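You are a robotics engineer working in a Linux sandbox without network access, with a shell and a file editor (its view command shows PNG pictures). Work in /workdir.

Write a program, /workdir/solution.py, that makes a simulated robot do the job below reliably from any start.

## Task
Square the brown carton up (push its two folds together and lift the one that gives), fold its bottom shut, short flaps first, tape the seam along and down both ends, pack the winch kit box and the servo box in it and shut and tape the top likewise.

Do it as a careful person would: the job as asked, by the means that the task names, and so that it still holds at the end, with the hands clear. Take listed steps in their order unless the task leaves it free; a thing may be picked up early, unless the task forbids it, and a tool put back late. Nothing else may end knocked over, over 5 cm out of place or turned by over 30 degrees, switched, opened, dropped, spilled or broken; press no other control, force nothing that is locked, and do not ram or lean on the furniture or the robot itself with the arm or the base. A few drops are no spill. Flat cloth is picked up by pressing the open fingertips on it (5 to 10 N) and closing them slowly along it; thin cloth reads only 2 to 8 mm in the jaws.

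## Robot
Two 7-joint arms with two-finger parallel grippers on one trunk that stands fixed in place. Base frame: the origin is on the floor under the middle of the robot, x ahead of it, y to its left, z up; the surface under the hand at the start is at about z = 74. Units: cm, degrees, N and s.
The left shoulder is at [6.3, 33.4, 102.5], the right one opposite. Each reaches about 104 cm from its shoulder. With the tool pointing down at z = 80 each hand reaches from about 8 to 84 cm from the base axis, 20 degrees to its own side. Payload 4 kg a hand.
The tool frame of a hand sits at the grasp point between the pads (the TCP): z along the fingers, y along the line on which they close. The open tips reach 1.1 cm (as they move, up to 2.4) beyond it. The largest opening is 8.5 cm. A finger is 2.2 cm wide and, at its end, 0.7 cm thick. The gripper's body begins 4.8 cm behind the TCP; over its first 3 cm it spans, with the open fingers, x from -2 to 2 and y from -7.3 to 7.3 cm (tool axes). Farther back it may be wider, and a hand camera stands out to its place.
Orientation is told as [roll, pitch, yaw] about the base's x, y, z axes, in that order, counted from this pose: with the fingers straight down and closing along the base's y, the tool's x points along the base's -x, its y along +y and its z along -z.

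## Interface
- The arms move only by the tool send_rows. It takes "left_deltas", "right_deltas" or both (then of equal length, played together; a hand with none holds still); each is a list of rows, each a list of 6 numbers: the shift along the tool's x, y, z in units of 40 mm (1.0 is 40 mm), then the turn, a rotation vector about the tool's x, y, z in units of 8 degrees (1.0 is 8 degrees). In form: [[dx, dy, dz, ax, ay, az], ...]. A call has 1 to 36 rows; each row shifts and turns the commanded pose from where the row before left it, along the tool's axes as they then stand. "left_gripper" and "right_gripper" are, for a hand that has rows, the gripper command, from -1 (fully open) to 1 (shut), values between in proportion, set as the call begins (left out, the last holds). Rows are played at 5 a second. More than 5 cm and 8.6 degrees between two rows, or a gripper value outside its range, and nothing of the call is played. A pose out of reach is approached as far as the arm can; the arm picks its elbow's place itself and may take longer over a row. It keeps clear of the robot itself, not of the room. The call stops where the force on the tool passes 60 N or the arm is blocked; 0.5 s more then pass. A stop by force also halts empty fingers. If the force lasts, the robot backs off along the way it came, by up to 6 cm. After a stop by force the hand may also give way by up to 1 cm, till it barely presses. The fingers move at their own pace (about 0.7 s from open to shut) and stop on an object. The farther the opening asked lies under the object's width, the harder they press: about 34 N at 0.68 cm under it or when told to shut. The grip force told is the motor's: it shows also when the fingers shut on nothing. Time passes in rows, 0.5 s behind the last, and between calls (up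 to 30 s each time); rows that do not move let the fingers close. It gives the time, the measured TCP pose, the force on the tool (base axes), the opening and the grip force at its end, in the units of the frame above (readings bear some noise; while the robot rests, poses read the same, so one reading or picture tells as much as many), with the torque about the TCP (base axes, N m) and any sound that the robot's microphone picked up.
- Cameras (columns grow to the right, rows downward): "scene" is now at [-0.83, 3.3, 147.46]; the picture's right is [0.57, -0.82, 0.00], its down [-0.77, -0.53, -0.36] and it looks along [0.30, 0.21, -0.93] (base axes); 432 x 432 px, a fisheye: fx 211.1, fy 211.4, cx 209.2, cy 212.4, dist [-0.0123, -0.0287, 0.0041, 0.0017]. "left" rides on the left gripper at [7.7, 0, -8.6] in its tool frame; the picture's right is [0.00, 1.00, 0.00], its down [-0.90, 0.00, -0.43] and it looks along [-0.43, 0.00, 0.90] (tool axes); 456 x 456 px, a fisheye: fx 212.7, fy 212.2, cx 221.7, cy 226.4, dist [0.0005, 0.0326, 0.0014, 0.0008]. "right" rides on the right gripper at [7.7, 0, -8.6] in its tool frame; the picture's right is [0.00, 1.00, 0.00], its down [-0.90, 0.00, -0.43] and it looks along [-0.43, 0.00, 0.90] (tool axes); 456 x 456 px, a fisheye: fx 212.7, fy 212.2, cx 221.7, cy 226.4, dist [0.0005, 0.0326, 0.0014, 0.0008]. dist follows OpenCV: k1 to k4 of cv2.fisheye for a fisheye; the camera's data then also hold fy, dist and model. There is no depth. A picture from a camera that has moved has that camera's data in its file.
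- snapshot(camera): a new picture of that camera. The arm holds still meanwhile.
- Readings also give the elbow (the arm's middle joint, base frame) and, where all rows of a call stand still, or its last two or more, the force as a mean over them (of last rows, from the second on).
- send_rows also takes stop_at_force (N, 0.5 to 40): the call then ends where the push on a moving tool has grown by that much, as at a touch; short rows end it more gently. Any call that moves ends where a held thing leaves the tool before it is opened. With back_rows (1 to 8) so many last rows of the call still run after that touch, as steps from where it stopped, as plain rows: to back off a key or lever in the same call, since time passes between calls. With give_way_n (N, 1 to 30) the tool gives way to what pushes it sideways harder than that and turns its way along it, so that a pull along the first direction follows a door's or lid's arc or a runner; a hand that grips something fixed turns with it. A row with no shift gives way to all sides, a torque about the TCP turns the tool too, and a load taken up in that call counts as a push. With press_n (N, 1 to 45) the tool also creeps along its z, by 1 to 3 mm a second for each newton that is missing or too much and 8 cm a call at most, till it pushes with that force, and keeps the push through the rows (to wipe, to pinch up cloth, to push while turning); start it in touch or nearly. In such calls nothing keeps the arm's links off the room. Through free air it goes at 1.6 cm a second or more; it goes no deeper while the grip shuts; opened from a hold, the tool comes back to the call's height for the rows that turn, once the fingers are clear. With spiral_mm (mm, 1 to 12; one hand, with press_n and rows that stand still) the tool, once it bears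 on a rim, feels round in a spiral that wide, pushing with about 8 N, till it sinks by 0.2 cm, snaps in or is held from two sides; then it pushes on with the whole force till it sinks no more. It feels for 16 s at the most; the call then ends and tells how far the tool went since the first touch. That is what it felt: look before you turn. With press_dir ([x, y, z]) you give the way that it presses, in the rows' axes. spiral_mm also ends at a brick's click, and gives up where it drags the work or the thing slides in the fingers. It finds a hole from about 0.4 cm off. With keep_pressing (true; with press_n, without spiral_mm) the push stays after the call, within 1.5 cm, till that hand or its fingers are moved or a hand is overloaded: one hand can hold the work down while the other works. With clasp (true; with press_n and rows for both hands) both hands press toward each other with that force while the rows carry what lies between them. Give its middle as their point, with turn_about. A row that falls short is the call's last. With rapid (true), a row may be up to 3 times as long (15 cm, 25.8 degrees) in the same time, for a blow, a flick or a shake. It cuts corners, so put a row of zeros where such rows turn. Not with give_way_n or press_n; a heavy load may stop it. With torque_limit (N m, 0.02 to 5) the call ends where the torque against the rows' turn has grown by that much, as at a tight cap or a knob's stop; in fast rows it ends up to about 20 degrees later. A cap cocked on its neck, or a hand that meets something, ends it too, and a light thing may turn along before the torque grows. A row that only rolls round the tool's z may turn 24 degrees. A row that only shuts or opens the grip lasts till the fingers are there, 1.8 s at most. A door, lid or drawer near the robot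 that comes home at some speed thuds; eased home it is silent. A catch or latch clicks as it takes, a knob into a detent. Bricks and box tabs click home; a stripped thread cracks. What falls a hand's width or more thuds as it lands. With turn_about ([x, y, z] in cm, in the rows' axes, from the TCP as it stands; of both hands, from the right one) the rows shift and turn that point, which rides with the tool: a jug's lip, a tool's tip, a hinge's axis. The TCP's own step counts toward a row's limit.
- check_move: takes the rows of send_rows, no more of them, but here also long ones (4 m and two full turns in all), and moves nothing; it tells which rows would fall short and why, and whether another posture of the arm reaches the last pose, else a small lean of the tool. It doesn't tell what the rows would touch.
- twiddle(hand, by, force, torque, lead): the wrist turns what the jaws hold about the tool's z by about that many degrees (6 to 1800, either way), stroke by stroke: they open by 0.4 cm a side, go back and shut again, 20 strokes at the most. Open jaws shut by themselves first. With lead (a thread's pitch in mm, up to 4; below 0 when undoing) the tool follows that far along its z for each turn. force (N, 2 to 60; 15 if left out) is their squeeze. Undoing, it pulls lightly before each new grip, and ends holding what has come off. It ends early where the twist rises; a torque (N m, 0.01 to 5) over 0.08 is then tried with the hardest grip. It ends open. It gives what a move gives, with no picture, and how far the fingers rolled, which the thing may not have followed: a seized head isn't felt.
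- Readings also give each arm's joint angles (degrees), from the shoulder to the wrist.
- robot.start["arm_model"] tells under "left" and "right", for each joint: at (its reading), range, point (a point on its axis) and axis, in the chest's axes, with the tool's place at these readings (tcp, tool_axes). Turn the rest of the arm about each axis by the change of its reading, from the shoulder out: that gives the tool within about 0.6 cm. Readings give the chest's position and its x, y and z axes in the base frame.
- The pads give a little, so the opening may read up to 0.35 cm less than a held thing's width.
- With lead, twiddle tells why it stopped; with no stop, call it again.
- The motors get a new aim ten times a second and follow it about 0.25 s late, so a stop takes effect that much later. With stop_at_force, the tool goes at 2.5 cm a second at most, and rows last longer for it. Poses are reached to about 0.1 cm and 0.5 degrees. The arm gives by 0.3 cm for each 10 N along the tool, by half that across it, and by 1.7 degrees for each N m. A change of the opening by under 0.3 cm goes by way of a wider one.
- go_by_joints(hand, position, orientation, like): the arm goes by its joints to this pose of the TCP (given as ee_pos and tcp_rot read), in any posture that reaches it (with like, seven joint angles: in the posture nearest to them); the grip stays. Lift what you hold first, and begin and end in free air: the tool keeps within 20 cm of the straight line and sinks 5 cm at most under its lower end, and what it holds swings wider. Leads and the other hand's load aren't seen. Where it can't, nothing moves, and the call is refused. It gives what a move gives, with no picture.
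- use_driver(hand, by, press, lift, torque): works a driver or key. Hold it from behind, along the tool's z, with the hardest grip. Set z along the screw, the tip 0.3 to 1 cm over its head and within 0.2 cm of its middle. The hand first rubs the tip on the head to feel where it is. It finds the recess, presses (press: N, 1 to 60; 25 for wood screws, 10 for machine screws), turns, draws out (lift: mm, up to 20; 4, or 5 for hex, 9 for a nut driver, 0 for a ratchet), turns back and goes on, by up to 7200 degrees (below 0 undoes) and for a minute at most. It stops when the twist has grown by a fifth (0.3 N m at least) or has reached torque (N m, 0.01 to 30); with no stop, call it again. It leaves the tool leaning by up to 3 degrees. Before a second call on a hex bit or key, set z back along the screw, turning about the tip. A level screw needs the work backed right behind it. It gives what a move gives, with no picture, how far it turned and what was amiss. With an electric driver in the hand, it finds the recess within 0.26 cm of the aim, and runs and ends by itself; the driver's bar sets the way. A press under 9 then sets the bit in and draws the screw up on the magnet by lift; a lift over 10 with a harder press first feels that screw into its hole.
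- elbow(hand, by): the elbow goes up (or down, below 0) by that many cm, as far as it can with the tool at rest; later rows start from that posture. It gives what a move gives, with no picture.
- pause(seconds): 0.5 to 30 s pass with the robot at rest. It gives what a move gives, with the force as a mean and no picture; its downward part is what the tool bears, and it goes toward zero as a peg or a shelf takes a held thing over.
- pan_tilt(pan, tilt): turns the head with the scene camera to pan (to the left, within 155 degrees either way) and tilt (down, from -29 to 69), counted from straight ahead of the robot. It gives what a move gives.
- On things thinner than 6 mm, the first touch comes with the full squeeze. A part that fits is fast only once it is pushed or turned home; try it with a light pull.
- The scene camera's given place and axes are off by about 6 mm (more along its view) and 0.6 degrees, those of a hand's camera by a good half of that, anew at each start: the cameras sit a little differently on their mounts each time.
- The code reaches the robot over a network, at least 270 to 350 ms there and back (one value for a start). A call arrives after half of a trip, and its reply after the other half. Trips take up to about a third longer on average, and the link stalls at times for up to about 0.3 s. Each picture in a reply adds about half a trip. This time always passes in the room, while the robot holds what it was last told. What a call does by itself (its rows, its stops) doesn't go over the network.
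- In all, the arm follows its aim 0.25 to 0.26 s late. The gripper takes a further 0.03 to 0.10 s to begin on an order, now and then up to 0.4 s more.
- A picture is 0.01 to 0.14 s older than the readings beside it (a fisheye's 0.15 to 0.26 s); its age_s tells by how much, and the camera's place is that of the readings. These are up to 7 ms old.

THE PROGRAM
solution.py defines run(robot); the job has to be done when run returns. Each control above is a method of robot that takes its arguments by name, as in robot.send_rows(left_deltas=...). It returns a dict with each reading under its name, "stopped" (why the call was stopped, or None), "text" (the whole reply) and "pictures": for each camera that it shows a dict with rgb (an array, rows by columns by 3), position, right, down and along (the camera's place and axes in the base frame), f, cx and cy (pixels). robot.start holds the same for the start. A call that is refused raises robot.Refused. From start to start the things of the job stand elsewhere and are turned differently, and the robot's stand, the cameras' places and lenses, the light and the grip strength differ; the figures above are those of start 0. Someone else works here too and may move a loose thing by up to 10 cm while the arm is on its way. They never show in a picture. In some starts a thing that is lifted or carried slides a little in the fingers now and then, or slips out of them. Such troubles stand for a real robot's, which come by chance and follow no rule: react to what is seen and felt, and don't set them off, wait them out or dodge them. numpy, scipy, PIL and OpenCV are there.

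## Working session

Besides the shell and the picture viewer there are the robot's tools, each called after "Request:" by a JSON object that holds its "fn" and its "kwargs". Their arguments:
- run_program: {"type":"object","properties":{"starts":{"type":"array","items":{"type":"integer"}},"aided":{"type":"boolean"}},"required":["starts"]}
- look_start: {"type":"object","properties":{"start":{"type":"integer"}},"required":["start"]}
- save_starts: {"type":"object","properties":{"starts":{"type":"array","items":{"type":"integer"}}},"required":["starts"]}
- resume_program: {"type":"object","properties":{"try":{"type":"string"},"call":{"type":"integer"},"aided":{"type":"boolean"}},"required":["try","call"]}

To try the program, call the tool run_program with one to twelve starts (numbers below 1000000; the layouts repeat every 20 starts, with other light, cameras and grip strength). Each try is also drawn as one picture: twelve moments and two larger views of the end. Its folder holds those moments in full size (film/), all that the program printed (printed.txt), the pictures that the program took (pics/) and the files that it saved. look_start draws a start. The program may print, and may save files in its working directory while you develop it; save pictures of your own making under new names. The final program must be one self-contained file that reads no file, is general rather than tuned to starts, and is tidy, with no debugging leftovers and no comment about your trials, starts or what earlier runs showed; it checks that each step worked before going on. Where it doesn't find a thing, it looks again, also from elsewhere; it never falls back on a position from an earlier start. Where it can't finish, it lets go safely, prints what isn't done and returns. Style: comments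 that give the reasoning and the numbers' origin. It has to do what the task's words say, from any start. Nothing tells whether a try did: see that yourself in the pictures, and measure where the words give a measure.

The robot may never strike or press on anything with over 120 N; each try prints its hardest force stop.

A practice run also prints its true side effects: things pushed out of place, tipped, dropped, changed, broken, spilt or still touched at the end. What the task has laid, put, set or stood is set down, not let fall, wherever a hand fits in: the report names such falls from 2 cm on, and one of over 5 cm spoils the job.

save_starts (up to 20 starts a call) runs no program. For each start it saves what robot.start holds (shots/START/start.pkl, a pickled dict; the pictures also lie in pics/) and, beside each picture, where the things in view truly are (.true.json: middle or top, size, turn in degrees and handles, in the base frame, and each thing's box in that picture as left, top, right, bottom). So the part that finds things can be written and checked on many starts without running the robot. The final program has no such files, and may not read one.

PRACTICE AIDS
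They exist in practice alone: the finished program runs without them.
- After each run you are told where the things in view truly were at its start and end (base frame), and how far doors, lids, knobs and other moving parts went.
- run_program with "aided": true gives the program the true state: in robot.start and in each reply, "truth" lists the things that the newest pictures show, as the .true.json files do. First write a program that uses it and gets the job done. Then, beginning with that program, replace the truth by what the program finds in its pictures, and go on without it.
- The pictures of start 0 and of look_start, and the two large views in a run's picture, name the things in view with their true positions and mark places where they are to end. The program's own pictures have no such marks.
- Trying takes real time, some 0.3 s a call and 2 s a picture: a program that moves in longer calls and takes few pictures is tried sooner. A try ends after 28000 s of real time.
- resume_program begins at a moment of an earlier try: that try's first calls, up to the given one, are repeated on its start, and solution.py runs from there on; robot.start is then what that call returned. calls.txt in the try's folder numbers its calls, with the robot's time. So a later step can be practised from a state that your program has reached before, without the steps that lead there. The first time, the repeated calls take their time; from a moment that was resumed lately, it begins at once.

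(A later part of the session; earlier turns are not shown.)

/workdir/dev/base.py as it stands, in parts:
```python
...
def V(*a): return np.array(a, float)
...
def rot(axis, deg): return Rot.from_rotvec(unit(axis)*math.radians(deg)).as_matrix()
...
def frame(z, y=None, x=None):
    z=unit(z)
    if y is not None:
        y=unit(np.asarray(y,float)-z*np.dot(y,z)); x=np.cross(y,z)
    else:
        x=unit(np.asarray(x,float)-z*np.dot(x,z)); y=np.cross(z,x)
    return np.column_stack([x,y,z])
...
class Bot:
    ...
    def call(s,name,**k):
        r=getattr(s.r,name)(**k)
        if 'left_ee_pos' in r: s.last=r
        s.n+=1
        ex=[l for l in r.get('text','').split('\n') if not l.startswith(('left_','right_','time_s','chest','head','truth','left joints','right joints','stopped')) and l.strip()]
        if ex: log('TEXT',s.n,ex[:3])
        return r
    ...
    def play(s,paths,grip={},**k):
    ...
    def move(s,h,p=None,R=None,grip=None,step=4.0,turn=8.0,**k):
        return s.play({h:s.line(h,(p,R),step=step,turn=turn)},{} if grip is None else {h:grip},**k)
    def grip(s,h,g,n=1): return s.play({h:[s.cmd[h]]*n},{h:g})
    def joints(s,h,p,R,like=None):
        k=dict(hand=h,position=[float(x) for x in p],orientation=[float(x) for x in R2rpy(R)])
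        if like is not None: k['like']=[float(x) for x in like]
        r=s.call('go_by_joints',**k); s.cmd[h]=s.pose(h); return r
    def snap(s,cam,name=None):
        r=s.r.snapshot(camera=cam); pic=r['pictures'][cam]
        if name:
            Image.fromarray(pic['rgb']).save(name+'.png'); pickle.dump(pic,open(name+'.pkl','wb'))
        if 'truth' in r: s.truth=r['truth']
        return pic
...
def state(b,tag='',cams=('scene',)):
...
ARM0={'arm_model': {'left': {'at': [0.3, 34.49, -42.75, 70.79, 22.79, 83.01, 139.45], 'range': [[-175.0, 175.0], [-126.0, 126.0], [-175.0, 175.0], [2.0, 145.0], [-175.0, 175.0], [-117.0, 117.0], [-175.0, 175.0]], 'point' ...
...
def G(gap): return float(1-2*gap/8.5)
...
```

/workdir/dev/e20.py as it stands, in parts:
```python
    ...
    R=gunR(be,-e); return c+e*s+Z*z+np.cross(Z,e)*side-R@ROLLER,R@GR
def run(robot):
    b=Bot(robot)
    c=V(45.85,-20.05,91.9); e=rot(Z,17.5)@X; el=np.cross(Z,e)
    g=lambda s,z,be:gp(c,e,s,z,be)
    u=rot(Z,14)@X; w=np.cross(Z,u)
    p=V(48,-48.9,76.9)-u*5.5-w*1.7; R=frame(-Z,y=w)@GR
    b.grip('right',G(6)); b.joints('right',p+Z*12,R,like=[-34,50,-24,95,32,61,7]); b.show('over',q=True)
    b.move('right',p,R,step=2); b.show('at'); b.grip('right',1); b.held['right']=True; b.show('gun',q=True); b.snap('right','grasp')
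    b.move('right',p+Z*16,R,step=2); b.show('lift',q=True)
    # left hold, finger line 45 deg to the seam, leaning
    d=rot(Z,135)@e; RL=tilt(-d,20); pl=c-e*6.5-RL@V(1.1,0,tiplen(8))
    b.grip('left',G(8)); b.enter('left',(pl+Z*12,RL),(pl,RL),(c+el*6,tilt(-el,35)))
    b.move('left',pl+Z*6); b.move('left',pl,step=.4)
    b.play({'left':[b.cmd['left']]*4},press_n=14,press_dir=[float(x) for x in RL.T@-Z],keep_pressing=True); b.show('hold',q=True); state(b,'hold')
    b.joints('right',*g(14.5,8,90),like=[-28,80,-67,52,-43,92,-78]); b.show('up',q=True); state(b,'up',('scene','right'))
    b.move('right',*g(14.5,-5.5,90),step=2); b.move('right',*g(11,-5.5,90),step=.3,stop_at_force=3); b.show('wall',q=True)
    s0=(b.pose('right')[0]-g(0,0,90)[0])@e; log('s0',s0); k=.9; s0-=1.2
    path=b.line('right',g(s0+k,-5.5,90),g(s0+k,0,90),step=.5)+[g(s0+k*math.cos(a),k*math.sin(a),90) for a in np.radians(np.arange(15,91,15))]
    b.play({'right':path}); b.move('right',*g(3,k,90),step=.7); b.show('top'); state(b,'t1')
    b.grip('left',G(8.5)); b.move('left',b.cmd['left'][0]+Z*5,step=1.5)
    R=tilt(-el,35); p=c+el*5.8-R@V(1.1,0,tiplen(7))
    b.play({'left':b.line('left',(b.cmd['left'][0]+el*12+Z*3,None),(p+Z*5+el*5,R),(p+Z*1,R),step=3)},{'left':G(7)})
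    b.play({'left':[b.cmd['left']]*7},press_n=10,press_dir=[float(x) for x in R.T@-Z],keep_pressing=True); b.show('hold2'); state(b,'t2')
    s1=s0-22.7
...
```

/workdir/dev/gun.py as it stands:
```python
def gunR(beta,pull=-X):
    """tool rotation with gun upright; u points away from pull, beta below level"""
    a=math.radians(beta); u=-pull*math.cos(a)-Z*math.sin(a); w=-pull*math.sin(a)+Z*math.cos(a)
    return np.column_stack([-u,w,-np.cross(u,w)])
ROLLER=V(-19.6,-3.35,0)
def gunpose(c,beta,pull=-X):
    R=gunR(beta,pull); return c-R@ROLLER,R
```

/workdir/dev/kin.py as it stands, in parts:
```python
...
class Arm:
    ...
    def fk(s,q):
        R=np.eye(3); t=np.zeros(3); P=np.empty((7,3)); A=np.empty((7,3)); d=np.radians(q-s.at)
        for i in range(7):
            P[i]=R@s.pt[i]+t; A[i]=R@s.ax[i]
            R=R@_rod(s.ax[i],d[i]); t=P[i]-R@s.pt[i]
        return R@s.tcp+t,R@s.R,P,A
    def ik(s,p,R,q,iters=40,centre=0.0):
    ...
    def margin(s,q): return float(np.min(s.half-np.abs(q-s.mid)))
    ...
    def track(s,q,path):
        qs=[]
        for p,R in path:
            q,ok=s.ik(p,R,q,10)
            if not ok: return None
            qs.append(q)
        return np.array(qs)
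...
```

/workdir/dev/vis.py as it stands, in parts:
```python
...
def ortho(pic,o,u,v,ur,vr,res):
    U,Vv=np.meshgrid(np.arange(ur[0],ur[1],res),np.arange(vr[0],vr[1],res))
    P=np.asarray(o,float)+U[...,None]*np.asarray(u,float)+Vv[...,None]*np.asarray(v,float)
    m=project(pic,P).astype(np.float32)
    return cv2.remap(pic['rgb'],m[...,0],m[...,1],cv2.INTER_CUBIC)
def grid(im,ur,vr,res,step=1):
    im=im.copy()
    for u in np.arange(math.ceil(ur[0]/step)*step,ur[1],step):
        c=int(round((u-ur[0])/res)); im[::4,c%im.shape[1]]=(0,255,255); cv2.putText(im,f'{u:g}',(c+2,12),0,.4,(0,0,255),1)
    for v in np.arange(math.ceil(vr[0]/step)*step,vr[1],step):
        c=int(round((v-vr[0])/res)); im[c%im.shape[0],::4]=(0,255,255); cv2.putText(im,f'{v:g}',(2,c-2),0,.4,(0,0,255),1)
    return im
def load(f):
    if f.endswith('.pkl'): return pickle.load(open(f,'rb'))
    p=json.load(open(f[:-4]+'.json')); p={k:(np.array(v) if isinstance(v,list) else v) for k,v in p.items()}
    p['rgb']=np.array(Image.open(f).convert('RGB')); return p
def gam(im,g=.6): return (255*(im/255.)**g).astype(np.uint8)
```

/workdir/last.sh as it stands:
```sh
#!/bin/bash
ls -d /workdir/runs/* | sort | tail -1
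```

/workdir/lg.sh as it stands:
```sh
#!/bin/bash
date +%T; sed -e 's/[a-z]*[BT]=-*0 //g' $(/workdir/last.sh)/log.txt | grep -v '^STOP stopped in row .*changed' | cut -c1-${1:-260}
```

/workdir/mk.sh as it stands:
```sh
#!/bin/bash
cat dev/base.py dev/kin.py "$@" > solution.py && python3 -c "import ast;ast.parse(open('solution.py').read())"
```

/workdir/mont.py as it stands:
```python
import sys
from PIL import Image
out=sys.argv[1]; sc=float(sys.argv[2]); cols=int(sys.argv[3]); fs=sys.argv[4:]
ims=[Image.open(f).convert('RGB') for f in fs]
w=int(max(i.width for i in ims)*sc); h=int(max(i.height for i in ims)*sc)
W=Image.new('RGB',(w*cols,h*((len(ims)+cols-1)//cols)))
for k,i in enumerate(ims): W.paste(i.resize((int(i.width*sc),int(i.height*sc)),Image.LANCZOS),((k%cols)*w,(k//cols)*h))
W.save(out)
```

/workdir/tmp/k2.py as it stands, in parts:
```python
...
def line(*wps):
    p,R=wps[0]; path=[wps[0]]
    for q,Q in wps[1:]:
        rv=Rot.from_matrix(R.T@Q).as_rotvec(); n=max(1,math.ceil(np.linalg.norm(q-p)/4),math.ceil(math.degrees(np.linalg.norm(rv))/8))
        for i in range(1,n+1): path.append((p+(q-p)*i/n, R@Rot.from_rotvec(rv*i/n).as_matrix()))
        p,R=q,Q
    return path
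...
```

```bash
cd /workdir; ./lg.sh 230
```

```text
19:55:19
[over] #2 L [40.7, -3.6, 108.5] F[0.5, -0.8, 0.0] g0.03 q[-16, 46, -102, 95, -128, -66, -14] R [43.1, -51.9, 88.9] F[-0.5, -0.1, -0.5] g6.01 q[-30, 37, -18, 90, 21, 73, 19]
[at] #3 L [40.7, -3.6, 108.5] F[0.1, 0.3, -0.7] g0.03 R [42.9, -51.8, 77.0] F[0.6, -0.1, -0.4] g6.01
[gun] #4 L [40.7, -3.6, 108.5] F[-0.1, 0.1, 1.1] g0.03 q[-16, 46, -102, 95, -128, -66, -14] R [42.9, -51.8, 77.1] F[-0.2, 0.7, 0.6] g2.21 q[-28, 48, -14, 95, 24, 58, 14]
[lift] #5 L [40.7, -3.6, 108.5] F[0.3, 0.3, 0.2] g0.03 q[-16, 46, -102, 95, -128, -66, -14] R [43.2, -51.9, 92.8] F[0.5, 0.8, -4.2] g2.21 q[-29, 35, -16, 86, 19, 79, 21]
enter left [(22, 31, [40, 48, -65, 56, -120, -86, -61])]
[hold] #11 L [40.2, -22.5, 93.5] F[-0.4, -0.6, 10.1] g8.2 q[37, 54, -60, 71, -115, -72, -71] R [43.2, -51.9, 92.8] F[0.5, -0.5, -4.2] g2.21 q[-29, 34, -16, 87, 19, 79, 21]
<hold> backB=90 backT=2 backW=92 frontB=88 frontT=1 leftB=91 leftW=88 rightB=90 rightW=88 | [48.0, -27.6, 86.6] yaw 18.0 tilt 90
```

```bash
cd /workdir; cat > tmp/k5.py <<'E'
exec(open('dev/base.py').read()+open('dev/kin.py').read()+open('dev/gun.py').read())
A=Arm(ARM0,'right')
GR=rot(Y,20)@rot(Z,180)
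def gp(c,e,s,z,be,side=0):
    R=gunR(be,-e); return c+e*s+Z*z+np.cross(Z,e)*side-R@ROLLER,R@GR
c=V(45.85,-20.05,91.9); e=rot(Z,17.5)@X
q0=V(-29, 34, -16, 87, 19, 79, 21)
q1,ok=A.ik(*gp(c,e,14.5,8,90),[-28,80,-67,52,-43,92,-78]); print(q1,ok)
path=[]
for u in np.linspace(0,1,11):
    p,R,P,_=A.fk(q0+(q1-q0)*u); Rg=R@GR.T
    print(u.round(1),p,'roller',p+Rg@ROLLER,'roll',p+Rg@V(-9.1,2.6,0),'handle',p+Rg@V(10,0,0)); path.append((p,R))
print(A.track(q0,path).round())
E
python3 tmp/k5.py
```

```text
[-26.98  77.03 -67.76  49.33 -44.39  92.03 -82.58] True
0.0 [ 42.88 -51.99  93.02] roller [ 62.72 -50.63  92.95] roll [ 51.11 -47.32  92.95] handle [ 33.16 -54.35  93.07]
0.1 [ 46.04 -45.62  91.42] roller [ 65.83 -47.49  91.64] roll [ 54.91 -42.36  91.91] handle [ 36.07 -46.37  91.16]
0.2 [ 48.67 -39.02  90.83] roller [ 67.9  -44.07  90.23] roll [ 57.96 -37.32  91.42] handle [ 38.71 -38.11  90.78]
0.3 [ 50.85 -32.48  91.36] roller [ 68.95 -40.33  88.86] roll [ 60.31 -32.33  91.52] handle [ 41.18 -30.04  92.09]
0.4 [ 52.67 -26.34  93.07] roller [ 69.07 -36.25  87.75] roll [ 62.02 -27.56  92.28] handle [ 43.59 -22.68  95.09]
0.5 [ 54.26 -20.94  95.92] roller [ 68.39 -31.89  87.2 ] roll [ 63.2  -23.16  93.72] handle [ 46.08 -16.53  99.6 ]
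0.6 [ 55.76 -16.6   99.77] roller [ 67.06 -27.42  87.49] roll [ 63.95 -19.31  95.87] handle [ 48.79 -12.03 105.29]
0.7 [ 57.29 -13.62 104.39] roller [ 65.28 -23.14  88.88] roll [ 64.41 -16.24  98.74] handle [ 51.81  -9.5  111.67]
0.8 [ 58.95 -12.22 109.48] roller [ 63.31 -19.45  91.48] roll [ 64.72 -14.16 102.23] handle [ 55.19  -9.12 118.21]
0.9 [ 60.81 -12.56 114.66] roller [ 61.36 -16.82  95.25] roll [ 65.   -13.31 106.21] handle [ 58.91 -10.89 124.33]
1.0 [ 62.87 -14.68 119.5 ] roller [ 59.68 -15.69  99.9 ] roll [ 65.35 -13.9  110.4 ] handle [ 62.87 -14.68 129.5 ]
[[-29.  34. -16.  87.  19.  79.  21.]
 [-26.  38. -17.  83.  10.  80.  13.]
 [-24.  41. -18.  80.   2.  81.   5.]
 [-22.  44. -19.  76.  -8.  83.  -3.]
 [-21.  48. -21.  72. -17.  86. -12.]
 [-20.  51. -22.  69. -26.  89. -21.]
 [-19.  54. -24.  65. -35.  93. -30.]
 [-19.  57. -26.  61. -45.  96. -40.]
 [-19.  60. -29.  57. -54. 100. -51.]
 [-19.  64. -32.  54. -63. 103. -63.]
 [-20.  68. -36.  50. -71. 105. -75.]]
```

```bash
cd /workdir; cat > tmp/k6.py <<'E'
exec(open('dev/base.py').read()+open('dev/kin.py').read()+open('dev/gun.py').read())
A=Arm(ARM0,'right')
GR=rot(Y,20)@rot(Z,180)
def gp(c,e,s,z,be,side=0):
    R=gunR(be,-e); return c+e*s+Z*z+np.cross(Z,e)*side-R@ROLLER,R@GR
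def about(p0,R0_,p1,R1,k,n):
    rv=Rot.from_matrix(R0_.T@R1).as_rotvec(); out=[]
    for u in np.linspace(0,1,n+1)[1:]:
        R=R0_@Rot.from_rotvec(rv*u).as_matrix(); out.append(((p0+R0_@k)*(1-u)+(p1+R1@k)*u-R@k,R))
    return out
for gx,gy,gyaw,cx,cy,psi in ((48,-48.9,14,45.85,-20,17),(54.3,-36,-14,50,-12,10),(40.5,-51.5,0,38,-23,20),(45.6,-65.6,5,44,-23,15),(57.4,-50.5,-1,50,-18,10),(44.6,-47.5,24,46,-18,15)):
  for zt in (91.9,84.5):
    c=V(cx,cy,zt); e=rot(Z,psi)@X
    u=rot(Z,gyaw)@X; w=np.cross(Z,u); p=V(gx,gy,76.9)-u*5.5-w*1.7; R=frame(-Z,y=w)@GR
    for like in ([-34,50,-24,95,32,61,7],[-55,65,-60,94,60,80,-10]):
        q0,ok=A.ik(p,R,like)
        k=GR.T@ROLLER
        up=about(p,R,p+Z*14,R,k,4)+about(p+Z*14,R,*gp(c,e,15,2,90),k,20)
        tape=[gp(c,e,*w) for w in ((12.5,-5,90),(11.3,1.2,90),(4,1.2,85),(0,1.2,75),(-4,1.2,65),(-8,1.2,55),(-12,1.2,47),(-12.5,-7,47),(-13,-7,65))]
        qs=A.track(q0,up+tape)
        if qs is None: print('fail'); continue
        m=[A.margin(q) for q in qs]; i=int(np.argmin(m))
        print(gx,gy,zt,round(min(m)),i,qs[i].round(),'tape',round(min(m[24:])),qs[25].round())
E
python3 tmp/k6.py
```

```text
48 -48.9 91.9 -15 14 [-18.  62. -26.  40. -31. 132. -39.] tape 10 [-23.  69. -33.  61. -68. 105. -62.]
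48 -48.9 91.9 -10 13 [-26.  67. -60.  43.  -5. 127. -48.] tape 25 [-32.  80. -65.  61. -43.  90. -73.]
48 -48.9 84.5 -11 15 [-18.  67. -27.  41. -34. 128. -41.] tape 10 [-23.  76. -33.  60. -64. 105. -57.]
48 -48.9 84.5 -6 14 [-26.  72. -60.  43.  -7. 123. -50.] tape 23 [-31.  87. -63.  59. -38.  91. -68.]
54.3 -36 91.9 1 13 [-15.  63. -34.  38. -30. 116. -55.] tape 21 [-22.  73. -47.  60. -63.  89. -63.]
54.3 -36 91.9 5 12 [-21.  69. -70.  40.   1. 112. -66.] tape 21 [-28.  88. -82.  59. -29.  73. -77.]
54.3 -36 84.5 5 13 [-15.  64. -33.  42. -28. 112. -51.] tape 23 [-22.  80. -45.  58. -59.  90. -58.]
54.3 -36 84.5 9 12 [-23.  71. -69.  44.   3. 108. -63.] tape 18 [-28.  94. -80.  58. -26.  75. -72.]
40.5 -51.5 91.9 -5 16 [-25.  54. -26.  63. -39. 122. -41.] tape 5 [-27.  61. -27.  79. -66. 110. -51.]
40.5 -51.5 91.9 2 13 [-40.  60. -62.  67.  -7. 115. -49.] tape 22 [-40.  74. -60.  78. -45.  90. -64.]
40.5 -51.5 84.5 -1 16 [-26.  58. -26.  65. -35. 118. -37.] tape 9 [-27.  70. -28.  77. -61. 108. -45.]
40.5 -51.5 84.5 6 13 [-40.  62. -61.  69.  -4. 111. -47.] tape 23 [-39.  82. -59.  77. -39.  90. -61.]
45.6 -65.6 91.9 -19 14 [-26.  61. -21.  41. -30. 136. -34.] tape 5 [-26.  65. -27.  67. -71. 109. -58.]
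45.6 -65.6 91.9 -15 13 [-35.  66. -56.  42.  -5. 132. -44.] tape 23 [-37.  76. -59.  66. -47.  92. -68.]
45.6 -65.6 84.5 -15 14 [-27.  63. -22.  44. -26. 132. -30.] tape 8 [-26.  73. -27.  66. -66. 109. -52.]
45.6 -65.6 84.5 -11 13 [-36.  69. -56.  45.  -2. 128. -41.] tape 22 [-36.  84. -58.  65. -42.  92. -64.]
fail
fail
57.4 -50.5 84.5 -18 13 [-16.  74. -32.  17. -26. 135. -48.] tape 20 [-27.  82. -47.  56. -55.  94. -61.]
57.4 -50.5 84.5 -16 13 [-18.  78. -66.  16.   2. 133. -55.] tape 18 [-32.  94. -80.  55. -25.  82. -75.]
44.6 -47.5 91.9 -13 15 [-16.  62. -26.  44. -38. 130. -40.] tape 11 [-22.  67. -31.  64. -71. 104. -59.]
44.6 -47.5 91.9 -7 14 [-25.  67. -59.  46. -12. 124. -49.] tape 24 [-31.  78. -61.  63. -47.  88. -69.]
44.6 -47.5 84.5 -9 15 [-17.  65. -26.  47. -33. 126. -35.] tape 12 [-22.  75. -31.  63. -66. 103. -54.]
44.6 -47.5 84.5 -4 14 [-26.  70. -59.  49.  -9. 121. -46.] tape 25 [-31.  85. -61.  62. -42.  88. -65.]
```

```bash
cd /workdir; cat > tmp/k7.py <<'E'
exec(open('dev/base.py').read()+open('dev/kin.py').read()+open('dev/gun.py').read())
A=Arm(ARM0,'right')
GR=rot(Y,20)@rot(Z,180); k=GR.T@ROLLER
def gp(c,e,s,z,be,side=0):
    R=gunR(be,-e); return c+e*s+Z*z+np.cross(Z,e)*side-R@ROLLER,R@GR
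def about(p0,R0_,p1,R1,k,n):
    rv=Rot.from_matrix(R0_.T@R1).as_rotvec(); out=[]
    for u in np.linspace(0,1,n+1)[1:]:
        R=R0_@Rot.from_rotvec(rv*u).as_matrix(); out.append(((p0+R0_@k)*(1-u)+(p1+R1@k)*u-R@k,R))
    return out
def gpose(roller,yaw,be,roll):
    u=rot(Z,yaw)@V(math.cos(math.radians(be)),0,-math.sin(math.radians(be)))
    R=rot(u,roll-90)@gunR(be,-rot(Z,yaw)@X); return roller-R@ROLLER,R@GR
cases=[]
for gx,gy,gyaw,cx,cy,psi in ((54.3,-36,-14,50,-12,10),(40.5,-51.5,0,38,-23,20),(45.6,-65.6,5,44,-23,15),(57.4,-50.5,-1,50,-18,10),(44.6,-47.5,24,46,-18,15)):
    c=V(cx,cy,91.9); e=rot(Z,psi)@X
    u=rot(Z,gyaw)@X; w=np.cross(Z,u); p=V(gx,gy,76.9)-u*5.5-w*1.7; R=frame(-Z,y=w)@GR
    q0,ok=A.ik(p,R,[-50,65,-55,94,55,75,-10]); cases.append((p,R,q0,c,e))
def ev(x,v=False):
    M=gpose(V(*x[:3]),*x[3:]); ms=[]
    for p,R,q0,c,e in cases:
        up=about(p,R,p+Z*8,R,k,1)+about(p+Z*8,R,*M,k,6)+about(*M,*gp(c,e,15,8,90),k,6)
        tape=[gp(c,e,*w) for w in ((12.5,-5,90),(11.3,1.2,90),(-4,1.2,65),(-12,1.2,47),(-12.5,-7,47))]
        qs=A.track(q0,up+tape)
        if qs is None: return -50
        m=[A.margin(q) for q in qs]; ms.append(min(m))
        if v: i=int(np.argmin(m)); print(round(min(m)),i,qs[i].round(),round(min(m[13:])),qs[6].round())
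    return min(ms)+.1*np.mean(ms)
rng=np.random.default_rng(1)
lo=V(35,-50,100,-40,0,0); hi=V(58,-15,106,60,90,110)
best=V(50,-35,100,0,45,70); bs=ev(best); t=time.time()
while time.time()-t<100:
    x=np.clip(best+rng.normal(size=6)*(hi-lo)*rng.choice([.05,.15,.3]),lo,hi); s=ev(x)
    if s>bs: best,bs=x,s
print(best,bs); ev(best,True); print(gpose(V(*best[:3]),*best[3:]))
E
python3 tmp/k7.py
```

```text
[ 58.   -15.   100.16 -40.     0.     7.48] 23.708637229341814
21 16 [-63.  94. -89. 124. -13.  54. -36.] 21 [ -4.  42. -61.  77.  16.  72. -90.]
22 16 [-85.  88. -84. 123. -13.  88. -39.] 22 [ -3.  41. -57.  77.  14.  72. -88.]
26 16 [-80.  87. -84. 119. -15.  83. -36.] 26 [ -2.  41. -57.  77.  13.  72. -87.]
25 0 [-42.  62. -55.  68.  45.  92. -11.] 25 [ -3.  41. -59.  77.  15.  72. -89.]
24 16 [-73.  87. -84. 121. -16.  73. -33.] 24 [ -2.  40. -56.  77.  13.  72. -87.]
(array([ 45.12,   0.14, 100.59]), array([[ 0.75, -0.64, -0.18],
       [-0.57, -0.76,  0.31],
       [-0.34, -0.13, -0.93]]))
```

```bash
cd /workdir; cat > tmp/k8.py <<'E'
exec(open('tmp/k7.py').read().split('def ev')[0])
pts=np.array([[-19.6,-3.35,0],[-9.1,8,0],[-14.5,2.6,0],[10,0,0]])
def show(name,f):
  print(name)
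  for p,R,q0,c,e in cases:
    up=f(p,R,c,e); n=len(up)
    tape=[gp(c,e,*w) for w in ((15,2,90),(12.5,-5,90),(11.3,1.2,90),(-4,1.2,65),(-12,1.2,47),(-12.5,-7,47))]
    qs=A.track(q0,up+tape)
    if qs is None: print('  fail'); continue
    m=[A.margin(q) for q in qs]; i=int(np.argmin(m[:n]))
    P=np.array([pp+pts@(RR@GR.T).T for pp,RR in up[5:]]).reshape(-1,3)
    low=P[P[:,2]<103]
    print('  ',round(m[i]),i,qs[i].round(),'tape',round(min(m[n:])),'zmin',P[:,2].min().round(),'xmax low',low[:,0].max().round(),'cx',c[0])
W=V(0,0,-31)
def f1(p,R,c,e,k=W,dx=0): 
    m=V(40,-38,100)
    M=gpose(V(58,-35,100),0,0,0)
    return about(p,R,p+Z*10,R,k,2)+about(p+Z*10,R,*M,k,3)+about(*M,*gp(c,e,6,9,90),k,14)+about(*gp(c,e,6,9,90),*gp(c,e,15,7,90),k,2)
show('wrist',f1); show('tcp',lambda *a:f1(*a,k=V(0,0,0)))
for yaw in (0,-20,-40):
  for y in (-30,-20):
    def f2(p,R,c,e):
        M=gpose(V(54,y,102),yaw,0,0); k=V(0,0,-10)
        return about(p,R,p+Z*10,R,k,2)+about(p+Z*10,R,*M,k,3)+about(*M,*gp(c,e,6,9,90),k,14)+about(*gp(c,e,6,9,90),*gp(c,e,15,7,90),k,2)
    show(f'{yaw} {y}',f2)
E
python3 tmp/k8.py
```

```text
wrist
   24 5 [-40.  41. -72.  92.  20.  93. -39.] tape 21 zmin 93.0 xmax low 65.0 cx 50.0
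   22 11 [-44.  50. -66.  94. -14.  95. -49.] tape 22 zmin 92.0 xmax low 56.0 cx 38.0
   22 12 [-43.  53. -64.  88. -20.  95. -52.] tape 22 zmin 93.0 xmax low 58.0 cx 44.0
   22 1 [-42.  60. -55.  67.  44.  95. -10.] tape 25 zmin 93.0 xmax low 65.0 cx 50.0
   23 9 [-39.  47. -65.  90.  -4.  94. -45.] tape 24 zmin 93.0 xmax low 60.0 cx 46.0
tcp
   4 10 [-29.  59. -65.  55.  -5. 113. -55.] tape 21 zmin 96.0 xmax low 65.0 cx 50.0
   2 11 [-36.  57. -61.  64. -12. 115. -53.] tape 21 zmin 96.0 xmax low 58.0 cx 38.0
   0 11 [-34.  59. -60.  57. -12. 117. -54.] tape 22 zmin 96.0 xmax low 59.0 cx 44.0
   1 11 [-30.  61. -61.  51. -12. 116. -57.] tape 25 zmin 96.0 xmax low 65.0 cx 50.0
   1 11 [-30.  59. -60.  55. -13. 116. -55.] tape 24 zmin 96.0 xmax low 60.0 cx 46.0
0 -30
   17 9 [-33.  51. -69.  75.  -3. 100. -53.] tape 21 zmin 96.0 xmax low 65.0 cx 50.0
   13 11 [-39.  52. -65.  79. -14. 104. -53.] tape 22 zmin 96.0 xmax low 54.0 cx 38.0
   12 11 [-38.  53. -63.  74. -15. 105. -53.] tape 22 zmin 96.0 xmax low 58.0 cx 44.0
   14 10 [-35.  53. -65.  72.  -9. 103. -53.] tape 25 zmin 96.0 xmax low 65.0 cx 50.0
   13 11 [-34.  54. -63.  72. -15. 104. -55.] tape 24 zmin 96.0 xmax low 60.0 cx 46.0
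0 -20
   22 9 [-27.  53. -71.  75.  -3.  95. -60.] tape 21 zmin 96.0 xmax low 65.0 cx 50.0
   19 11 [-35.  53. -68.  80. -14.  98. -57.] tape 22 zmin 96.0 xmax low 54.0 cx 38.0
   17 12 [-35.  57. -65.  74. -20. 100. -59.] tape 24 zmin 96.0 xmax low 58.0 cx 44.0
   19 11 [-31.  57. -68.  71. -13.  98. -60.] tape 25 zmin 96.0 xmax low 65.0 cx 50.0
   19 11 [-30.  55. -66.  73. -15.  98. -59.] tape 24 zmin 96.0 xmax low 60.0 cx 46.0
-20 -30
   26 9 [-33.  51. -70.  77.  -5.  91. -66.] tape 21 zmin 96.0 xmax low 65.0 cx 50.0
   22 12 [-41.  54. -67.  81. -20.  95. -64.] tape 22 zmin 96.0 xmax low 53.0 cx 38.0
   21 12 [-40.  56. -66.  75. -20.  96. -64.] tape 25 zmin 96.0 xmax low 58.0 cx 44.0
   22 1 [-42.  60. -55.  67.  44.  95. -10.] tape 25 zmin 96.0 xmax low 65.0 cx 50.0
   23 11 [-35.  54. -65.  75. -16.  94. -64.] tape 24 zmin 96.0 xmax low 60.0 cx 46.0
-20 -20
   31 8 [-24.  49. -71.  78.  -0.  86. -71.] tape 21 zmin 96.0 xmax low 65.0 cx 50.0
   27 12 [-38.  55. -70.  82. -19.  90. -67.] tape 22 zmin 96.0 xmax low 53.0 cx 38.0
   26 1 [-63.  57. -56.  76.  51.  91.   9.] tape 26 zmin 96.0 xmax low 58.0 cx 44.0
   22 1 [-42.  60. -55.  67.  44.  95. -10.] tape 25 zmin 96.0 xmax low 65.0 cx 50.0
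   28 11 [-31.  54. -67.  76. -16.  89. -68.] tape 24 zmin 96.0 xmax low 60.0 cx 46.0
-40 -30
   33 1 [-36.  56. -59.  83.  35.  84. -40.] tape 21 zmin 96.0 xmax low 65.0 cx 50.0
   29 20 [-37.  75. -71.  69. -42.  88. -76.] tape 22 zmin 96.0 xmax low 54.0 cx 38.0
   26 1 [-63.  57. -56.  76.  51.  91.   9.] tape 26 zmin 96.0 xmax low 58.0 cx 44.0
   22 1 [-42.  60. -55.  67.  44.  95. -10.] tape 25 zmin 96.0 xmax low 65.0 cx 50.0
   30 20 [-27.  78. -70.  52. -42.  87. -81.] tape 24 zmin 96.0 xmax low 60.0 cx 46.0
-40 -20
   33 1 [-36.  56. -59.  83.  35.  84. -40.] tape 21 zmin 96.0 xmax low 65.0 cx 50.0
   31 20 [-38.  77. -74.  69. -39.  86. -78.] tape 22 zmin 96.0 xmax low 54.0 cx 38.0
   26 1 [-63.  57. -56.  76.  51.  91.   9.] tape 26 zmin 96.0 xmax low 58.0 cx 44.0
   22 1 [-42.  60. -55.  67.  44.  95. -10.] tape 25 zmin 96.0 xmax low 65.0 cx 50.0
   31 20 [-27.  79. -73.  51. -40.  86. -82.] tape 24 zmin 96.0 xmax low 60.0 cx 46.0
```

```bash
cd /workdir; python3 - <<'E'
s=open('dev/e20.py').read()
s=s.replace("def run(robot):","""def about(a,b,k,n):
    (p0,R0_),(p1,R1)=a,b
    rv=Rot.from_matrix(R0_.T@R1).as_rotvec(); out=[]
    for u in np.linspace(0,1,n+1)[1:]:
        R=R0_@Rot.from_rotvec(rv*u).as_matrix(); out.append(((p0+R0_@k)*(1-u)+(p1+R1@k)*u-R@k,R))
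    return out
def run(robot):""")
s=s.replace("like=[-34,50,-24,95,32,61,7]","like=[-50,60,-58,90,50,85,-10]")
s=s.replace("    b.grip('right',G(6));","    b.move('left',V(42,25,108)); b.grip('right',G(6));")
s=s.replace("""    b.move('right',p+Z*16,R,step=2); b.show('lift',q=True)
""","""    Rg=frame(-Z,y=rot(Z,-25)@Y); M=(V(54,-26,102)-Rg@ROLLER,Rg@GR)
    path=b.line('right',(p+Z*12,R),M,step=3,turn=6)+about(M,g(6,9,90),V(0,0,-10),24)
    b.play({'right':path}); b.move('right',*g(15,7,90),step=3); b.show('lift',q=True); state(b,'up',('scene','right'))
""")
s=s.replace("""    b.joints('right',*g(14.5,8,90),like=[-28,80,-67,52,-43,92,-78]); b.show('up',q=True); state(b,'up',('scene','right'))
""","")
open('dev/e20.py','w').write(s)
E
./mk.sh dev/gun.py dev/e20.py
```

```text
(no output)
```

Request:
{"fn": "resume_program", "kwargs": {"try": "runs/027_start12", "call": 111, "aided": true}}

```text
start 12: the program ran to its end; ended at 388 s after 45 calls; force stops 0; side effects: carton back bottom is still touched; tape gun is still touched; picture: runs/029_start12/film.png
truly, at the start (base frame, cm): brown carton middle [45.1, -6.7, 74.2], turned -95.0 degrees; winch kit box middle [37.9, 28.0, 76.2], turned 30.0 degrees; brown carton inside top [40.6, -6.3, 81.8], turned -95.0 degrees; servo box middle [63.9, 11.1, 75.8], turned 85.0 degrees; brown carton back top flap middle [52.7, -22.4, 75.1], turned to 0.0 degrees (shut 90.0, open 0.0); brown carton back wall middle [43.8, -21.6, 75.1], turned to 178.0 degrees (shut 90.0, open 0.0); brown carton front top flap middle [53.9, -7.4, 74.2], turned to 0.0 degrees (shut 90.0, open 0.0); brown carton left top flap middle [53.8, -3.9, 74.8], turned to 0.0 degrees (shut 90.0, open 0.0); brown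 carton back bottom flap middle [35.0, -20.9, 75.1], turned to 0.0 degrees (shut 90.0, open 0.0); brown carton left wall middle [45.4, -3.2, 74.8], turned to 2.0 degrees (shut 90.0, open 0.0); brown carton front bottom flap middle [36.2, -6.0, 74.2], turned to 0.0 degrees (shut 90.0, open 0.0); brown carton left bottom flap middle [36.9, -2.5, 74.8], turned to 0.0 degrees (shut 90.0, open 0.0); carton leaflet middle [82.1, -16.5, 87.3], turned -84.0 degrees; red tape gun middle [48.0, -48.9, 76.9], turned 14.0 degrees; teal club t-shirt middle [80.1, 28.1, 77.8]
truly, at the end (base frame, cm): winch kit box middle [37.9, 28.0, 76.2], turned 30.0 degrees; brown carton inside top [34.8, -3.6, 91.1], turned 6.0 degrees; servo box middle [63.9, 11.1, 75.8], turned 85.0 degrees; red tape gun middle [30.2, -24.6, 104.6], turned 29.0 degrees; brown carton front bottom flap middle [35.3, -8.6, 94.4], turned to 45.5 degrees (shut 90.0, open 0.0); brown carton right bottom flap middle [42.5, -2.7, 91.3], turned to 90.2 degrees (shut 90.0, open 0.0); brown carton back bottom flap middle [35.1, 0.4, 92.8], turned to 74.1 degrees (shut 90.0, open 0.0); brown carton right top flap middle [46.3, -2.5, 78.2], turned to -0.0 degrees (shut 90.0, open 0.0); brown carton left bottom flap middle [27.9, -4.5, 91.2], turned to 91.3 degrees (shut 90.0, open 0.0); brown carton back wall middle [34.7, 4.1, 86.6], turned to 92.6 degrees (shut 90.0, open 0.0); brown carton left wall middle [24.0, -4.7, 86.6], turned to 87.4 degrees (shut 90.0, open 0.0); brown carton back top flap middle [34.8, 3.9, 77.8], turned to 3.1 degrees (shut 90.0, open 0.0); brown carton left top flap middle [24.0, -4.7, 78.2], turned to -0.0 degrees (shut 90.0, open 0.0); carton leaflet middle [82.1, -16.5, 87.3], turned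 -84.0 degrees
truly, parts that move: brown carton back top flap turns from 90 (shut) to 0 (open) degrees: 0 at the start, 0 to 3.2 on the way, 3.1 at the end; brown carton back wall turns from 90 (shut) to 0 (open) degrees: 178 at the start, 88.8 to 178 on the way, 92.6 at the end; brown carton front top flap turns from 90 (shut) to 0 (open) degrees: 0 at the start, -1.3 to 1.1 on the way, -0.9 at the end; brown carton left top flap turns from 90 (shut) to 0 (open) degrees: 0 at the start, 0 to 0 on the way, -0 at the end; brown carton back bottom flap turns from 90 (shut) to 0 (open) degrees: 0 at the start, 0 to 74.2 on the way, 74.1 at the end; brown carton left wall turns from 90 (shut) to 0 (open) degrees: 2 at the start, 2 to 91.2 on the way, 87.4 at the end; brown carton front bottom flap turns from 90 (shut) to 0 (open) degrees: 0 at the start, 0 to 45.6 on the way, 45.5 at the end; brown carton left bottom flap turns from 90 (shut) to 0 (open) degrees: 0 at the start, 0 to 91.4 on the way, 91.3 at the end
```

```bash
cd /workdir; ./lg.sh 230
```

```text
20:02:59
TEXT 1 ['the left upper arm leant on something, up to 28 N', 'stops so far: 1']
STOP stopped in row 8 (left hand): the arm was blocked (upper arm on someth
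TEXT 2 ['the left upper arm leant on something, up to 11 N', 'stops so far: 1']
TEXT 3 ['the left upper arm leant on something, up to 7 N', 'stops so far: 1']
[over] #3 L [41.9, 21.0, 108.2] F[0.0, 0.3, -0.7] g0.03 q[-53, 61, -124, 105, -132, -80, 5] R [43.1, -51.9, 88.9] F[0.6, -0.2, -0.4] g6.02 q[-51, 51, -59, 89, 45, 88, -3]
TEXT 4 ['the left upper arm leant on something, up to 5 N', 'stops so far: 1']
[at] #4 L [41.9, 21.0, 108.2] F[-0.1, 0.1, 1.1] g0.03 R [43.1, -52.1, 76.9] F[-0.1, -1.2, 0.0] g6.02
TEXT 5 ['stops so far: 1']
[gun] #5 L [41.9, 21.0, 108.2] F[-0.2, -0.1, 0.4] g0.03 q[-53, 61, -124, 105, -132, -80, 5] R [43.1, -52.1, 77.0] F[-1.1, 0.7, 1.0] g2.18 q[-49, 61, -53, 94, 54, 76, -9]
TEXT 6 ['the left upper arm leant on something, up to 6 N', 'stops so far: 1']
TEXT 7 ['the left upper arm leant on something, up to 4 N', 'stops so far: 1']
TEXT 8 ['the left upper arm leant on something, up to 5 N', 'stops so far: 1']
[lift] #8 L [41.9, 21.0, 108.2] F[-0.2, -0.7, -0.2] g0.03 q[-53, 61, -124, 105, -132, -80, 5] R [63.5, -14.7, 118.5] F[0.1, -0.1, -4.1] g2.18 q[-26, 78, -66, 47, -46, 94, -82]
<up> backB=45 backT=1 backW=93 frontB=46 frontT=1 leftB=91 leftW=87 rightB=90 | [44.8, -17.3, 86.6] yaw 17.0 tilt 90
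TEXT 9 ['stops so far: 1']
enter left [(21, 31, [40, 48, -65, 56, -120, -86, -61])]
TEXT 10 ['stops so far: 1']
TEXT 11 ['stops so far: 1']
TEXT 12 ['stops so far: 1']
TEXT 13 ['stops so far: 1']
TEXT 14 ['stops so far: 1']
[hold] #14 L [40.2, -22.3, 92.5] F[0.7, 0.0, 3.4] g8.04 q[37, 54, -60, 72, -114, -71, -72] R [63.4, -14.8, 118.5] F[0.6, 0.0, -3.4] g2.18 q[-26, 78, -66, 47, -46, 94, -82]
<hold> backB=45 backT=2 backW=93 frontB=46 frontT=-1 leftB=91 leftW=87 rightB=90 
TEXT 15 ['stops so far: 1']
TEXT 16 ['stops so far: 1']
[wall] #16 L [40.2, -22.3, 92.4] F[0.4, -1.7, 12.7] g8.14 q[38, 54, -59, 72, -114, -71, -73] R [60.6, -15.3, 106.0] F[0.8, 0.9, -3.4] g2.18 q[-30, 86, -62, 57, -40, 92, -68]
s0 12.133649339201474
TEXT 17 ['stops so far: 1']
TEXT 18 ['stops so far: 1']
[top] #18 L [40.2, -22.3, 90.9] F[-1.0, 0.0, 0.0] g8.04 R [52.2, -18.1, 112.5] F[0.4, -0.9, -4.1] g2.18
<t1> backB=45 backT=1 backW=93 frontB=44 leftB=91 leftW=87 rightB=90 
TEXT 19 ['stops so far: 1']
LAG left 1.6 [37.0, 55.0, -59.2, 73.7, -113.4, -69.3, -73.7] 
TEXT 20 ['stops so far: 1']
TEXT 21 ['stops so far: 1']
TEXT 22 ['stops so far: 1']
[hold2] #22 L [44.2, -14.5, 93.3] F[1.0, 0.2, 3.1] g7.04 R [52.2, -18.1, 112.5] F[-0.6, -0.3, -5.6] g2.18
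<t2> backB=62 backT=2 backW=93 frontB=46 leftB=91 leftW=87 rightB=90 
TEXT 23 ['stops so far: 1']
TEXT 24 ['stops so far: 1']
[near] #24 L [44.2, -14.5, 91.7] F[-0.8, 0.1, 2.0] g7.04 q[3, 58, -77, 100, -103, -43, -32] R [27.2, -26.1, 109.4] F[-0.2, 0.3, -4.1] g2.18 q[-68, 79, -74, 112, -22, 85, -24]
<t3> backB=74 backT=3 backW=93 frontB=46 leftB=91 leftW=87 rightB=90 
TEXT 25 ['stops so far: 1']
[corner] #25 L [44.2, -14.5, 91.7] F[-0.3, -1.1, 2.6] g7.04 R [23.4, -27.1, 108.6] F[0.4, 0.1, -3.8] g2.18
<t4> backB=74 backT=3 backW=93 frontB=46 leftB=91 leftW=87 rightB=90 
TEXT 26 ['stops so far: 1']
[down] #26 L [44.2, -14.5, 91.7] F[-0.5, -0.2, 2.6] g7.04 q[3, 58, -77, 100, -103, -43, -32] R [23.2, -27.0, 101.6] F[0.0, -0.7, -4.1] g2.18 q[-72, 86, -66, 116, -11, 84, -19]
<t5> backB=74 backT=3 backW=93 frontB=46 leftB=91 leftW=87 rightB=90 
TEXT 27 ['stops so far: 1']
[b52] #27 L [44.2, -14.5, 91.7] F[-0.2, -1.7, 2.9] g7.04 R [24.9, -26.8, 102.4] F[0.4, 0.2, -4.0] g2.18
<b52> backB=74 backT=3 backW=93 frontB=46 leftB=91 leftW=87 rightB=90 
TEXT 28 ['stops so far: 1']
[b58] #28 L [44.2, -14.5, 91.7] F[0.0, -0.8, 2.8] g7.04 R [26.3, -26.2, 103.3] F[-0.3, -0.1, -3.8] g2.18
<b58> backB=74 backT=3 backW=93 frontB=46 leftB=91 leftW=87 rightB=90 
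TEXT 29 ['stops so far: 1']
[b65] #29 L [44.2, -14.5, 91.7] F[-0.1, -0.3, 2.6] g7.04 R [28.2, -25.6, 104.1] F[0.0, -0.7, -3.8] g2.18
<b65> backB=74 backT=3 backW=93 frontB=46 leftB=91 leftW=87 rightB=90 
TEXT 30 ['stops so far: 1']
[b75] #30 L [44.2, -14.5, 91.7] F[-0.1, -0.5, 2.2] g7.04 R [31.1, -24.6, 104.6] F[0.4, 0.5, -4.7] g2.18
<b75> backB=74 backT=3 backW=93 frontB=46 leftB=91 leftW=87 rightB=90 
TEXT 31 ['stops so far: 1']
[away] #31 L [44.2, -14.5, 91.7] F[0.8, -1.0, 2.1] g7.04 R [27.4, -26.0, 109.8] F[-1.0, -0.5, -4.4] g2.18
<t6> backB=74 backT=3 backW=93 frontB=46 leftB=91 leftW=87 rightB=90 
```

```bash
cd /workdir; cat > dev/e21.py <<'E'
def run(robot):
    b=Bot(robot)
    for pan,tl in ((90,30),(45,20),(0,20),(-45,20),(-90,30),(0,55)):
        b.call('pan_tilt',pan=pan,tilt=tl); b.snap('scene',f'room_{pan}_{tl}')
E
./mk.sh dev/e21.py
```

```text
(no output)
```

Request:
{"fn": "run_program", "kwargs": {"starts": [12], "aided": true}}

```text
start 12: the program ran to its end; ended at 16 s after 12 calls; force stops 0; side effects: none; picture: runs/030_start12/film.png
truly, at the start (base frame, cm): brown carton middle [45.1, -6.7, 74.2], turned -95.0 degrees; winch kit box middle [37.9, 28.0, 76.2], turned 30.0 degrees; brown carton inside top [40.6, -6.3, 81.8], turned -95.0 degrees; servo box middle [63.9, 11.1, 75.8], turned 85.0 degrees; brown carton back top flap middle [52.7, -22.4, 75.1], turned to 0.0 degrees (shut 90.0, open 0.0); brown carton back wall middle [43.8, -21.6, 75.1], turned to 178.0 degrees (shut 90.0, open 0.0); brown carton front top flap middle [53.9, -7.4, 74.2], turned to 0.0 degrees (shut 90.0, open 0.0); brown carton left top flap middle [53.8, -3.9, 74.8], turned to 0.0 degrees (shut 90.0, open 0.0); brown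 carton back bottom flap middle [35.0, -20.9, 75.1], turned to 0.0 degrees (shut 90.0, open 0.0); brown carton left wall middle [45.4, -3.2, 74.8], turned to 2.0 degrees (shut 90.0, open 0.0); brown carton front bottom flap middle [36.2, -6.0, 74.2], turned to 0.0 degrees (shut 90.0, open 0.0); brown carton left bottom flap middle [36.9, -2.5, 74.8], turned to 0.0 degrees (shut 90.0, open 0.0); carton leaflet middle [82.1, -16.5, 87.3], turned -84.0 degrees; red tape gun middle [48.0, -48.9, 76.9], turned 14.0 degrees; teal club t-shirt middle [80.1, 28.1, 77.8]
truly, at the end (base frame, cm): brown carton middle [45.1, -6.7, 74.2], turned -95.0 degrees; winch kit box middle [37.9, 28.0, 76.2], turned 30.0 degrees; brown carton inside top [40.6, -6.3, 81.8], turned -95.0 degrees; servo box middle [63.9, 11.1, 75.8], turned 85.0 degrees; brown carton back top flap middle [52.7, -22.4, 75.1], turned to 0.0 degrees (shut 90.0, open 0.0); brown carton back wall middle [43.8, -21.6, 75.1], turned to 178.0 degrees (shut 90.0, open 0.0); brown carton front top flap middle [53.9, -7.4, 74.2], turned to 0.0 degrees (shut 90.0, open 0.0); brown carton left top flap middle [53.8, -3.9, 74.8], turned to 0.0 degrees (shut 90.0, open 0.0); brown carton back bottom flap middle [35.0, -20.9, 75.1], turned to 0.0 degrees (shut 90.0, open 0.0); brown carton left wall middle [45.4, -3.2, 74.8], turned to 2.0 degrees (shut 90.0, open 0.0); brown carton front bottom flap middle [36.2, -6.0, 74.2], turned to 0.0 degrees (shut 90.0, open 0.0); brown carton left bottom flap middle [36.9, -2.5, 74.8], turned to 0.0 degrees (shut 90.0, open 0.0); carton leaflet middle [82.1, -16.5, 87.3], turned -84.0 degrees; red tape gun middle [48.0, -48.9, 76.9], turned 14.0 degrees; teal club t-shirt middle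 [80.1, 28.1, 77.8]
truly, parts that move: brown carton back top flap turns from 90 (shut) to 0 (open) degrees: 0 at the start, 0 to 0 on the way, 0 at the end; brown carton back wall turns from 90 (shut) to 0 (open) degrees: 178 at the start, 178 to 178 on the way, 178 at the end; brown carton front top flap turns from 90 (shut) to 0 (open) degrees: 0 at the start, 0 to 0 on the way, 0 at the end; brown carton left top flap turns from 90 (shut) to 0 (open) degrees: 0 at the start, 0 to 0 on the way, 0 at the end; brown carton back bottom flap turns from 90 (shut) to 0 (open) degrees: 0 at the start, 0 to 0 on the way, 0 at the end; brown carton left wall turns from 90 (shut) to 0 (open) degrees: 2 at the start, 2 to 2 on the way, 2 at the end; brown carton front bottom flap turns from 90 (shut) to 0 (open) degrees: 0 at the start, 0 to 0 on the way, 0 at the end; brown carton left bottom flap turns from 90 (shut) to 0 (open) degrees: 0 at the start, 0 to 0 on the way, 0 at the end
```

```bash
cd /workdir; d=$(./last.sh); python3 mont.py tmp/m.png 1.3 3 $d/room_90_30.png $d/room_45_20.png $d/room_0_20.png $d/room_-45_20.png $d/room_-90_30.png $d/room_0_55.png
```

```text
(no output)
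```

View /workdir/tmp/m.png

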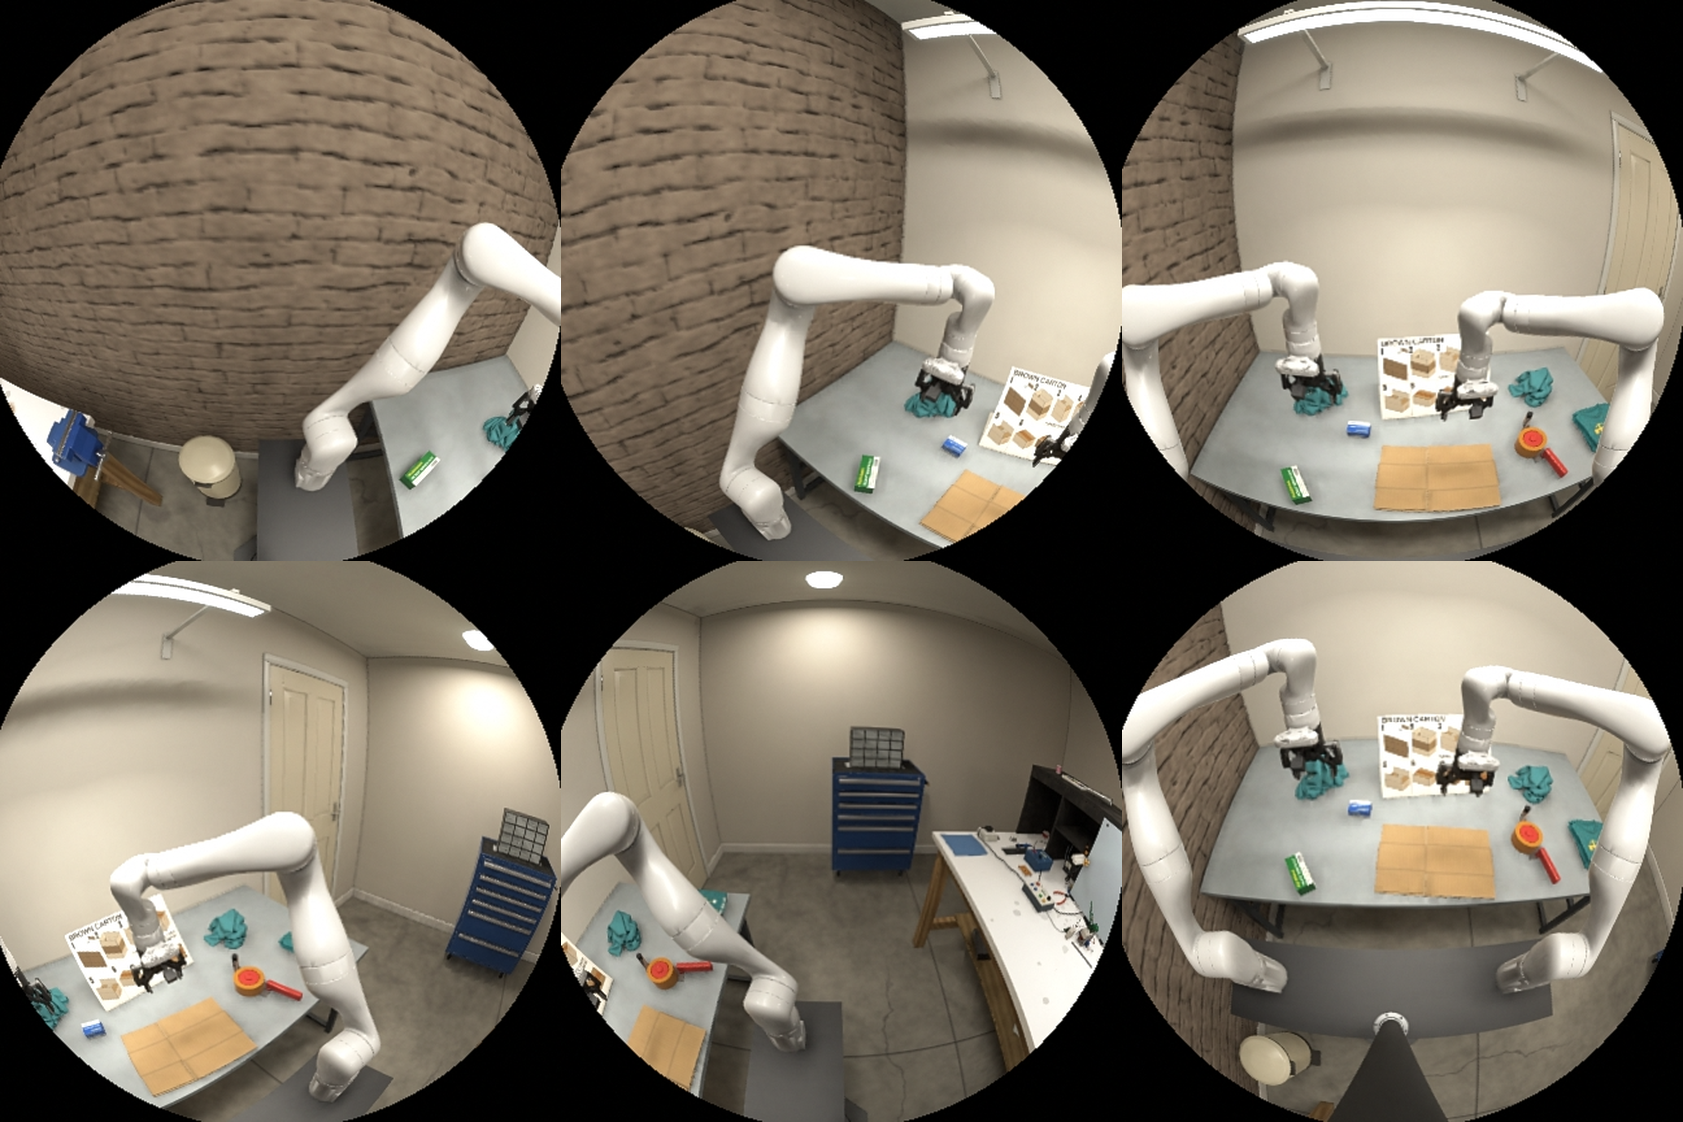

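```bash
cd /workdir
cat > tmp/w.py <<'E'
import sys; sys.path.insert(0,'dev')
from vis import *
ims=[]
for n in range(20):
    p=load(f'shots/{n}/pics/000_scene.png')
    im=ortho(p,(0,0,74),(0,-1,0),(-1,0,0),(-90,60),(-120,-10),.45)
    ims.append(grid(gam(im,.7),(-90,60),(-120,-10),.45,20))
Image.fromarray(np.vstack([np.hstack(ims[i*5:i*5+5]) for i in range(4)])).save('tmp/m.png')
E
python3 tmp/w.py
```

```text
(no output)
```

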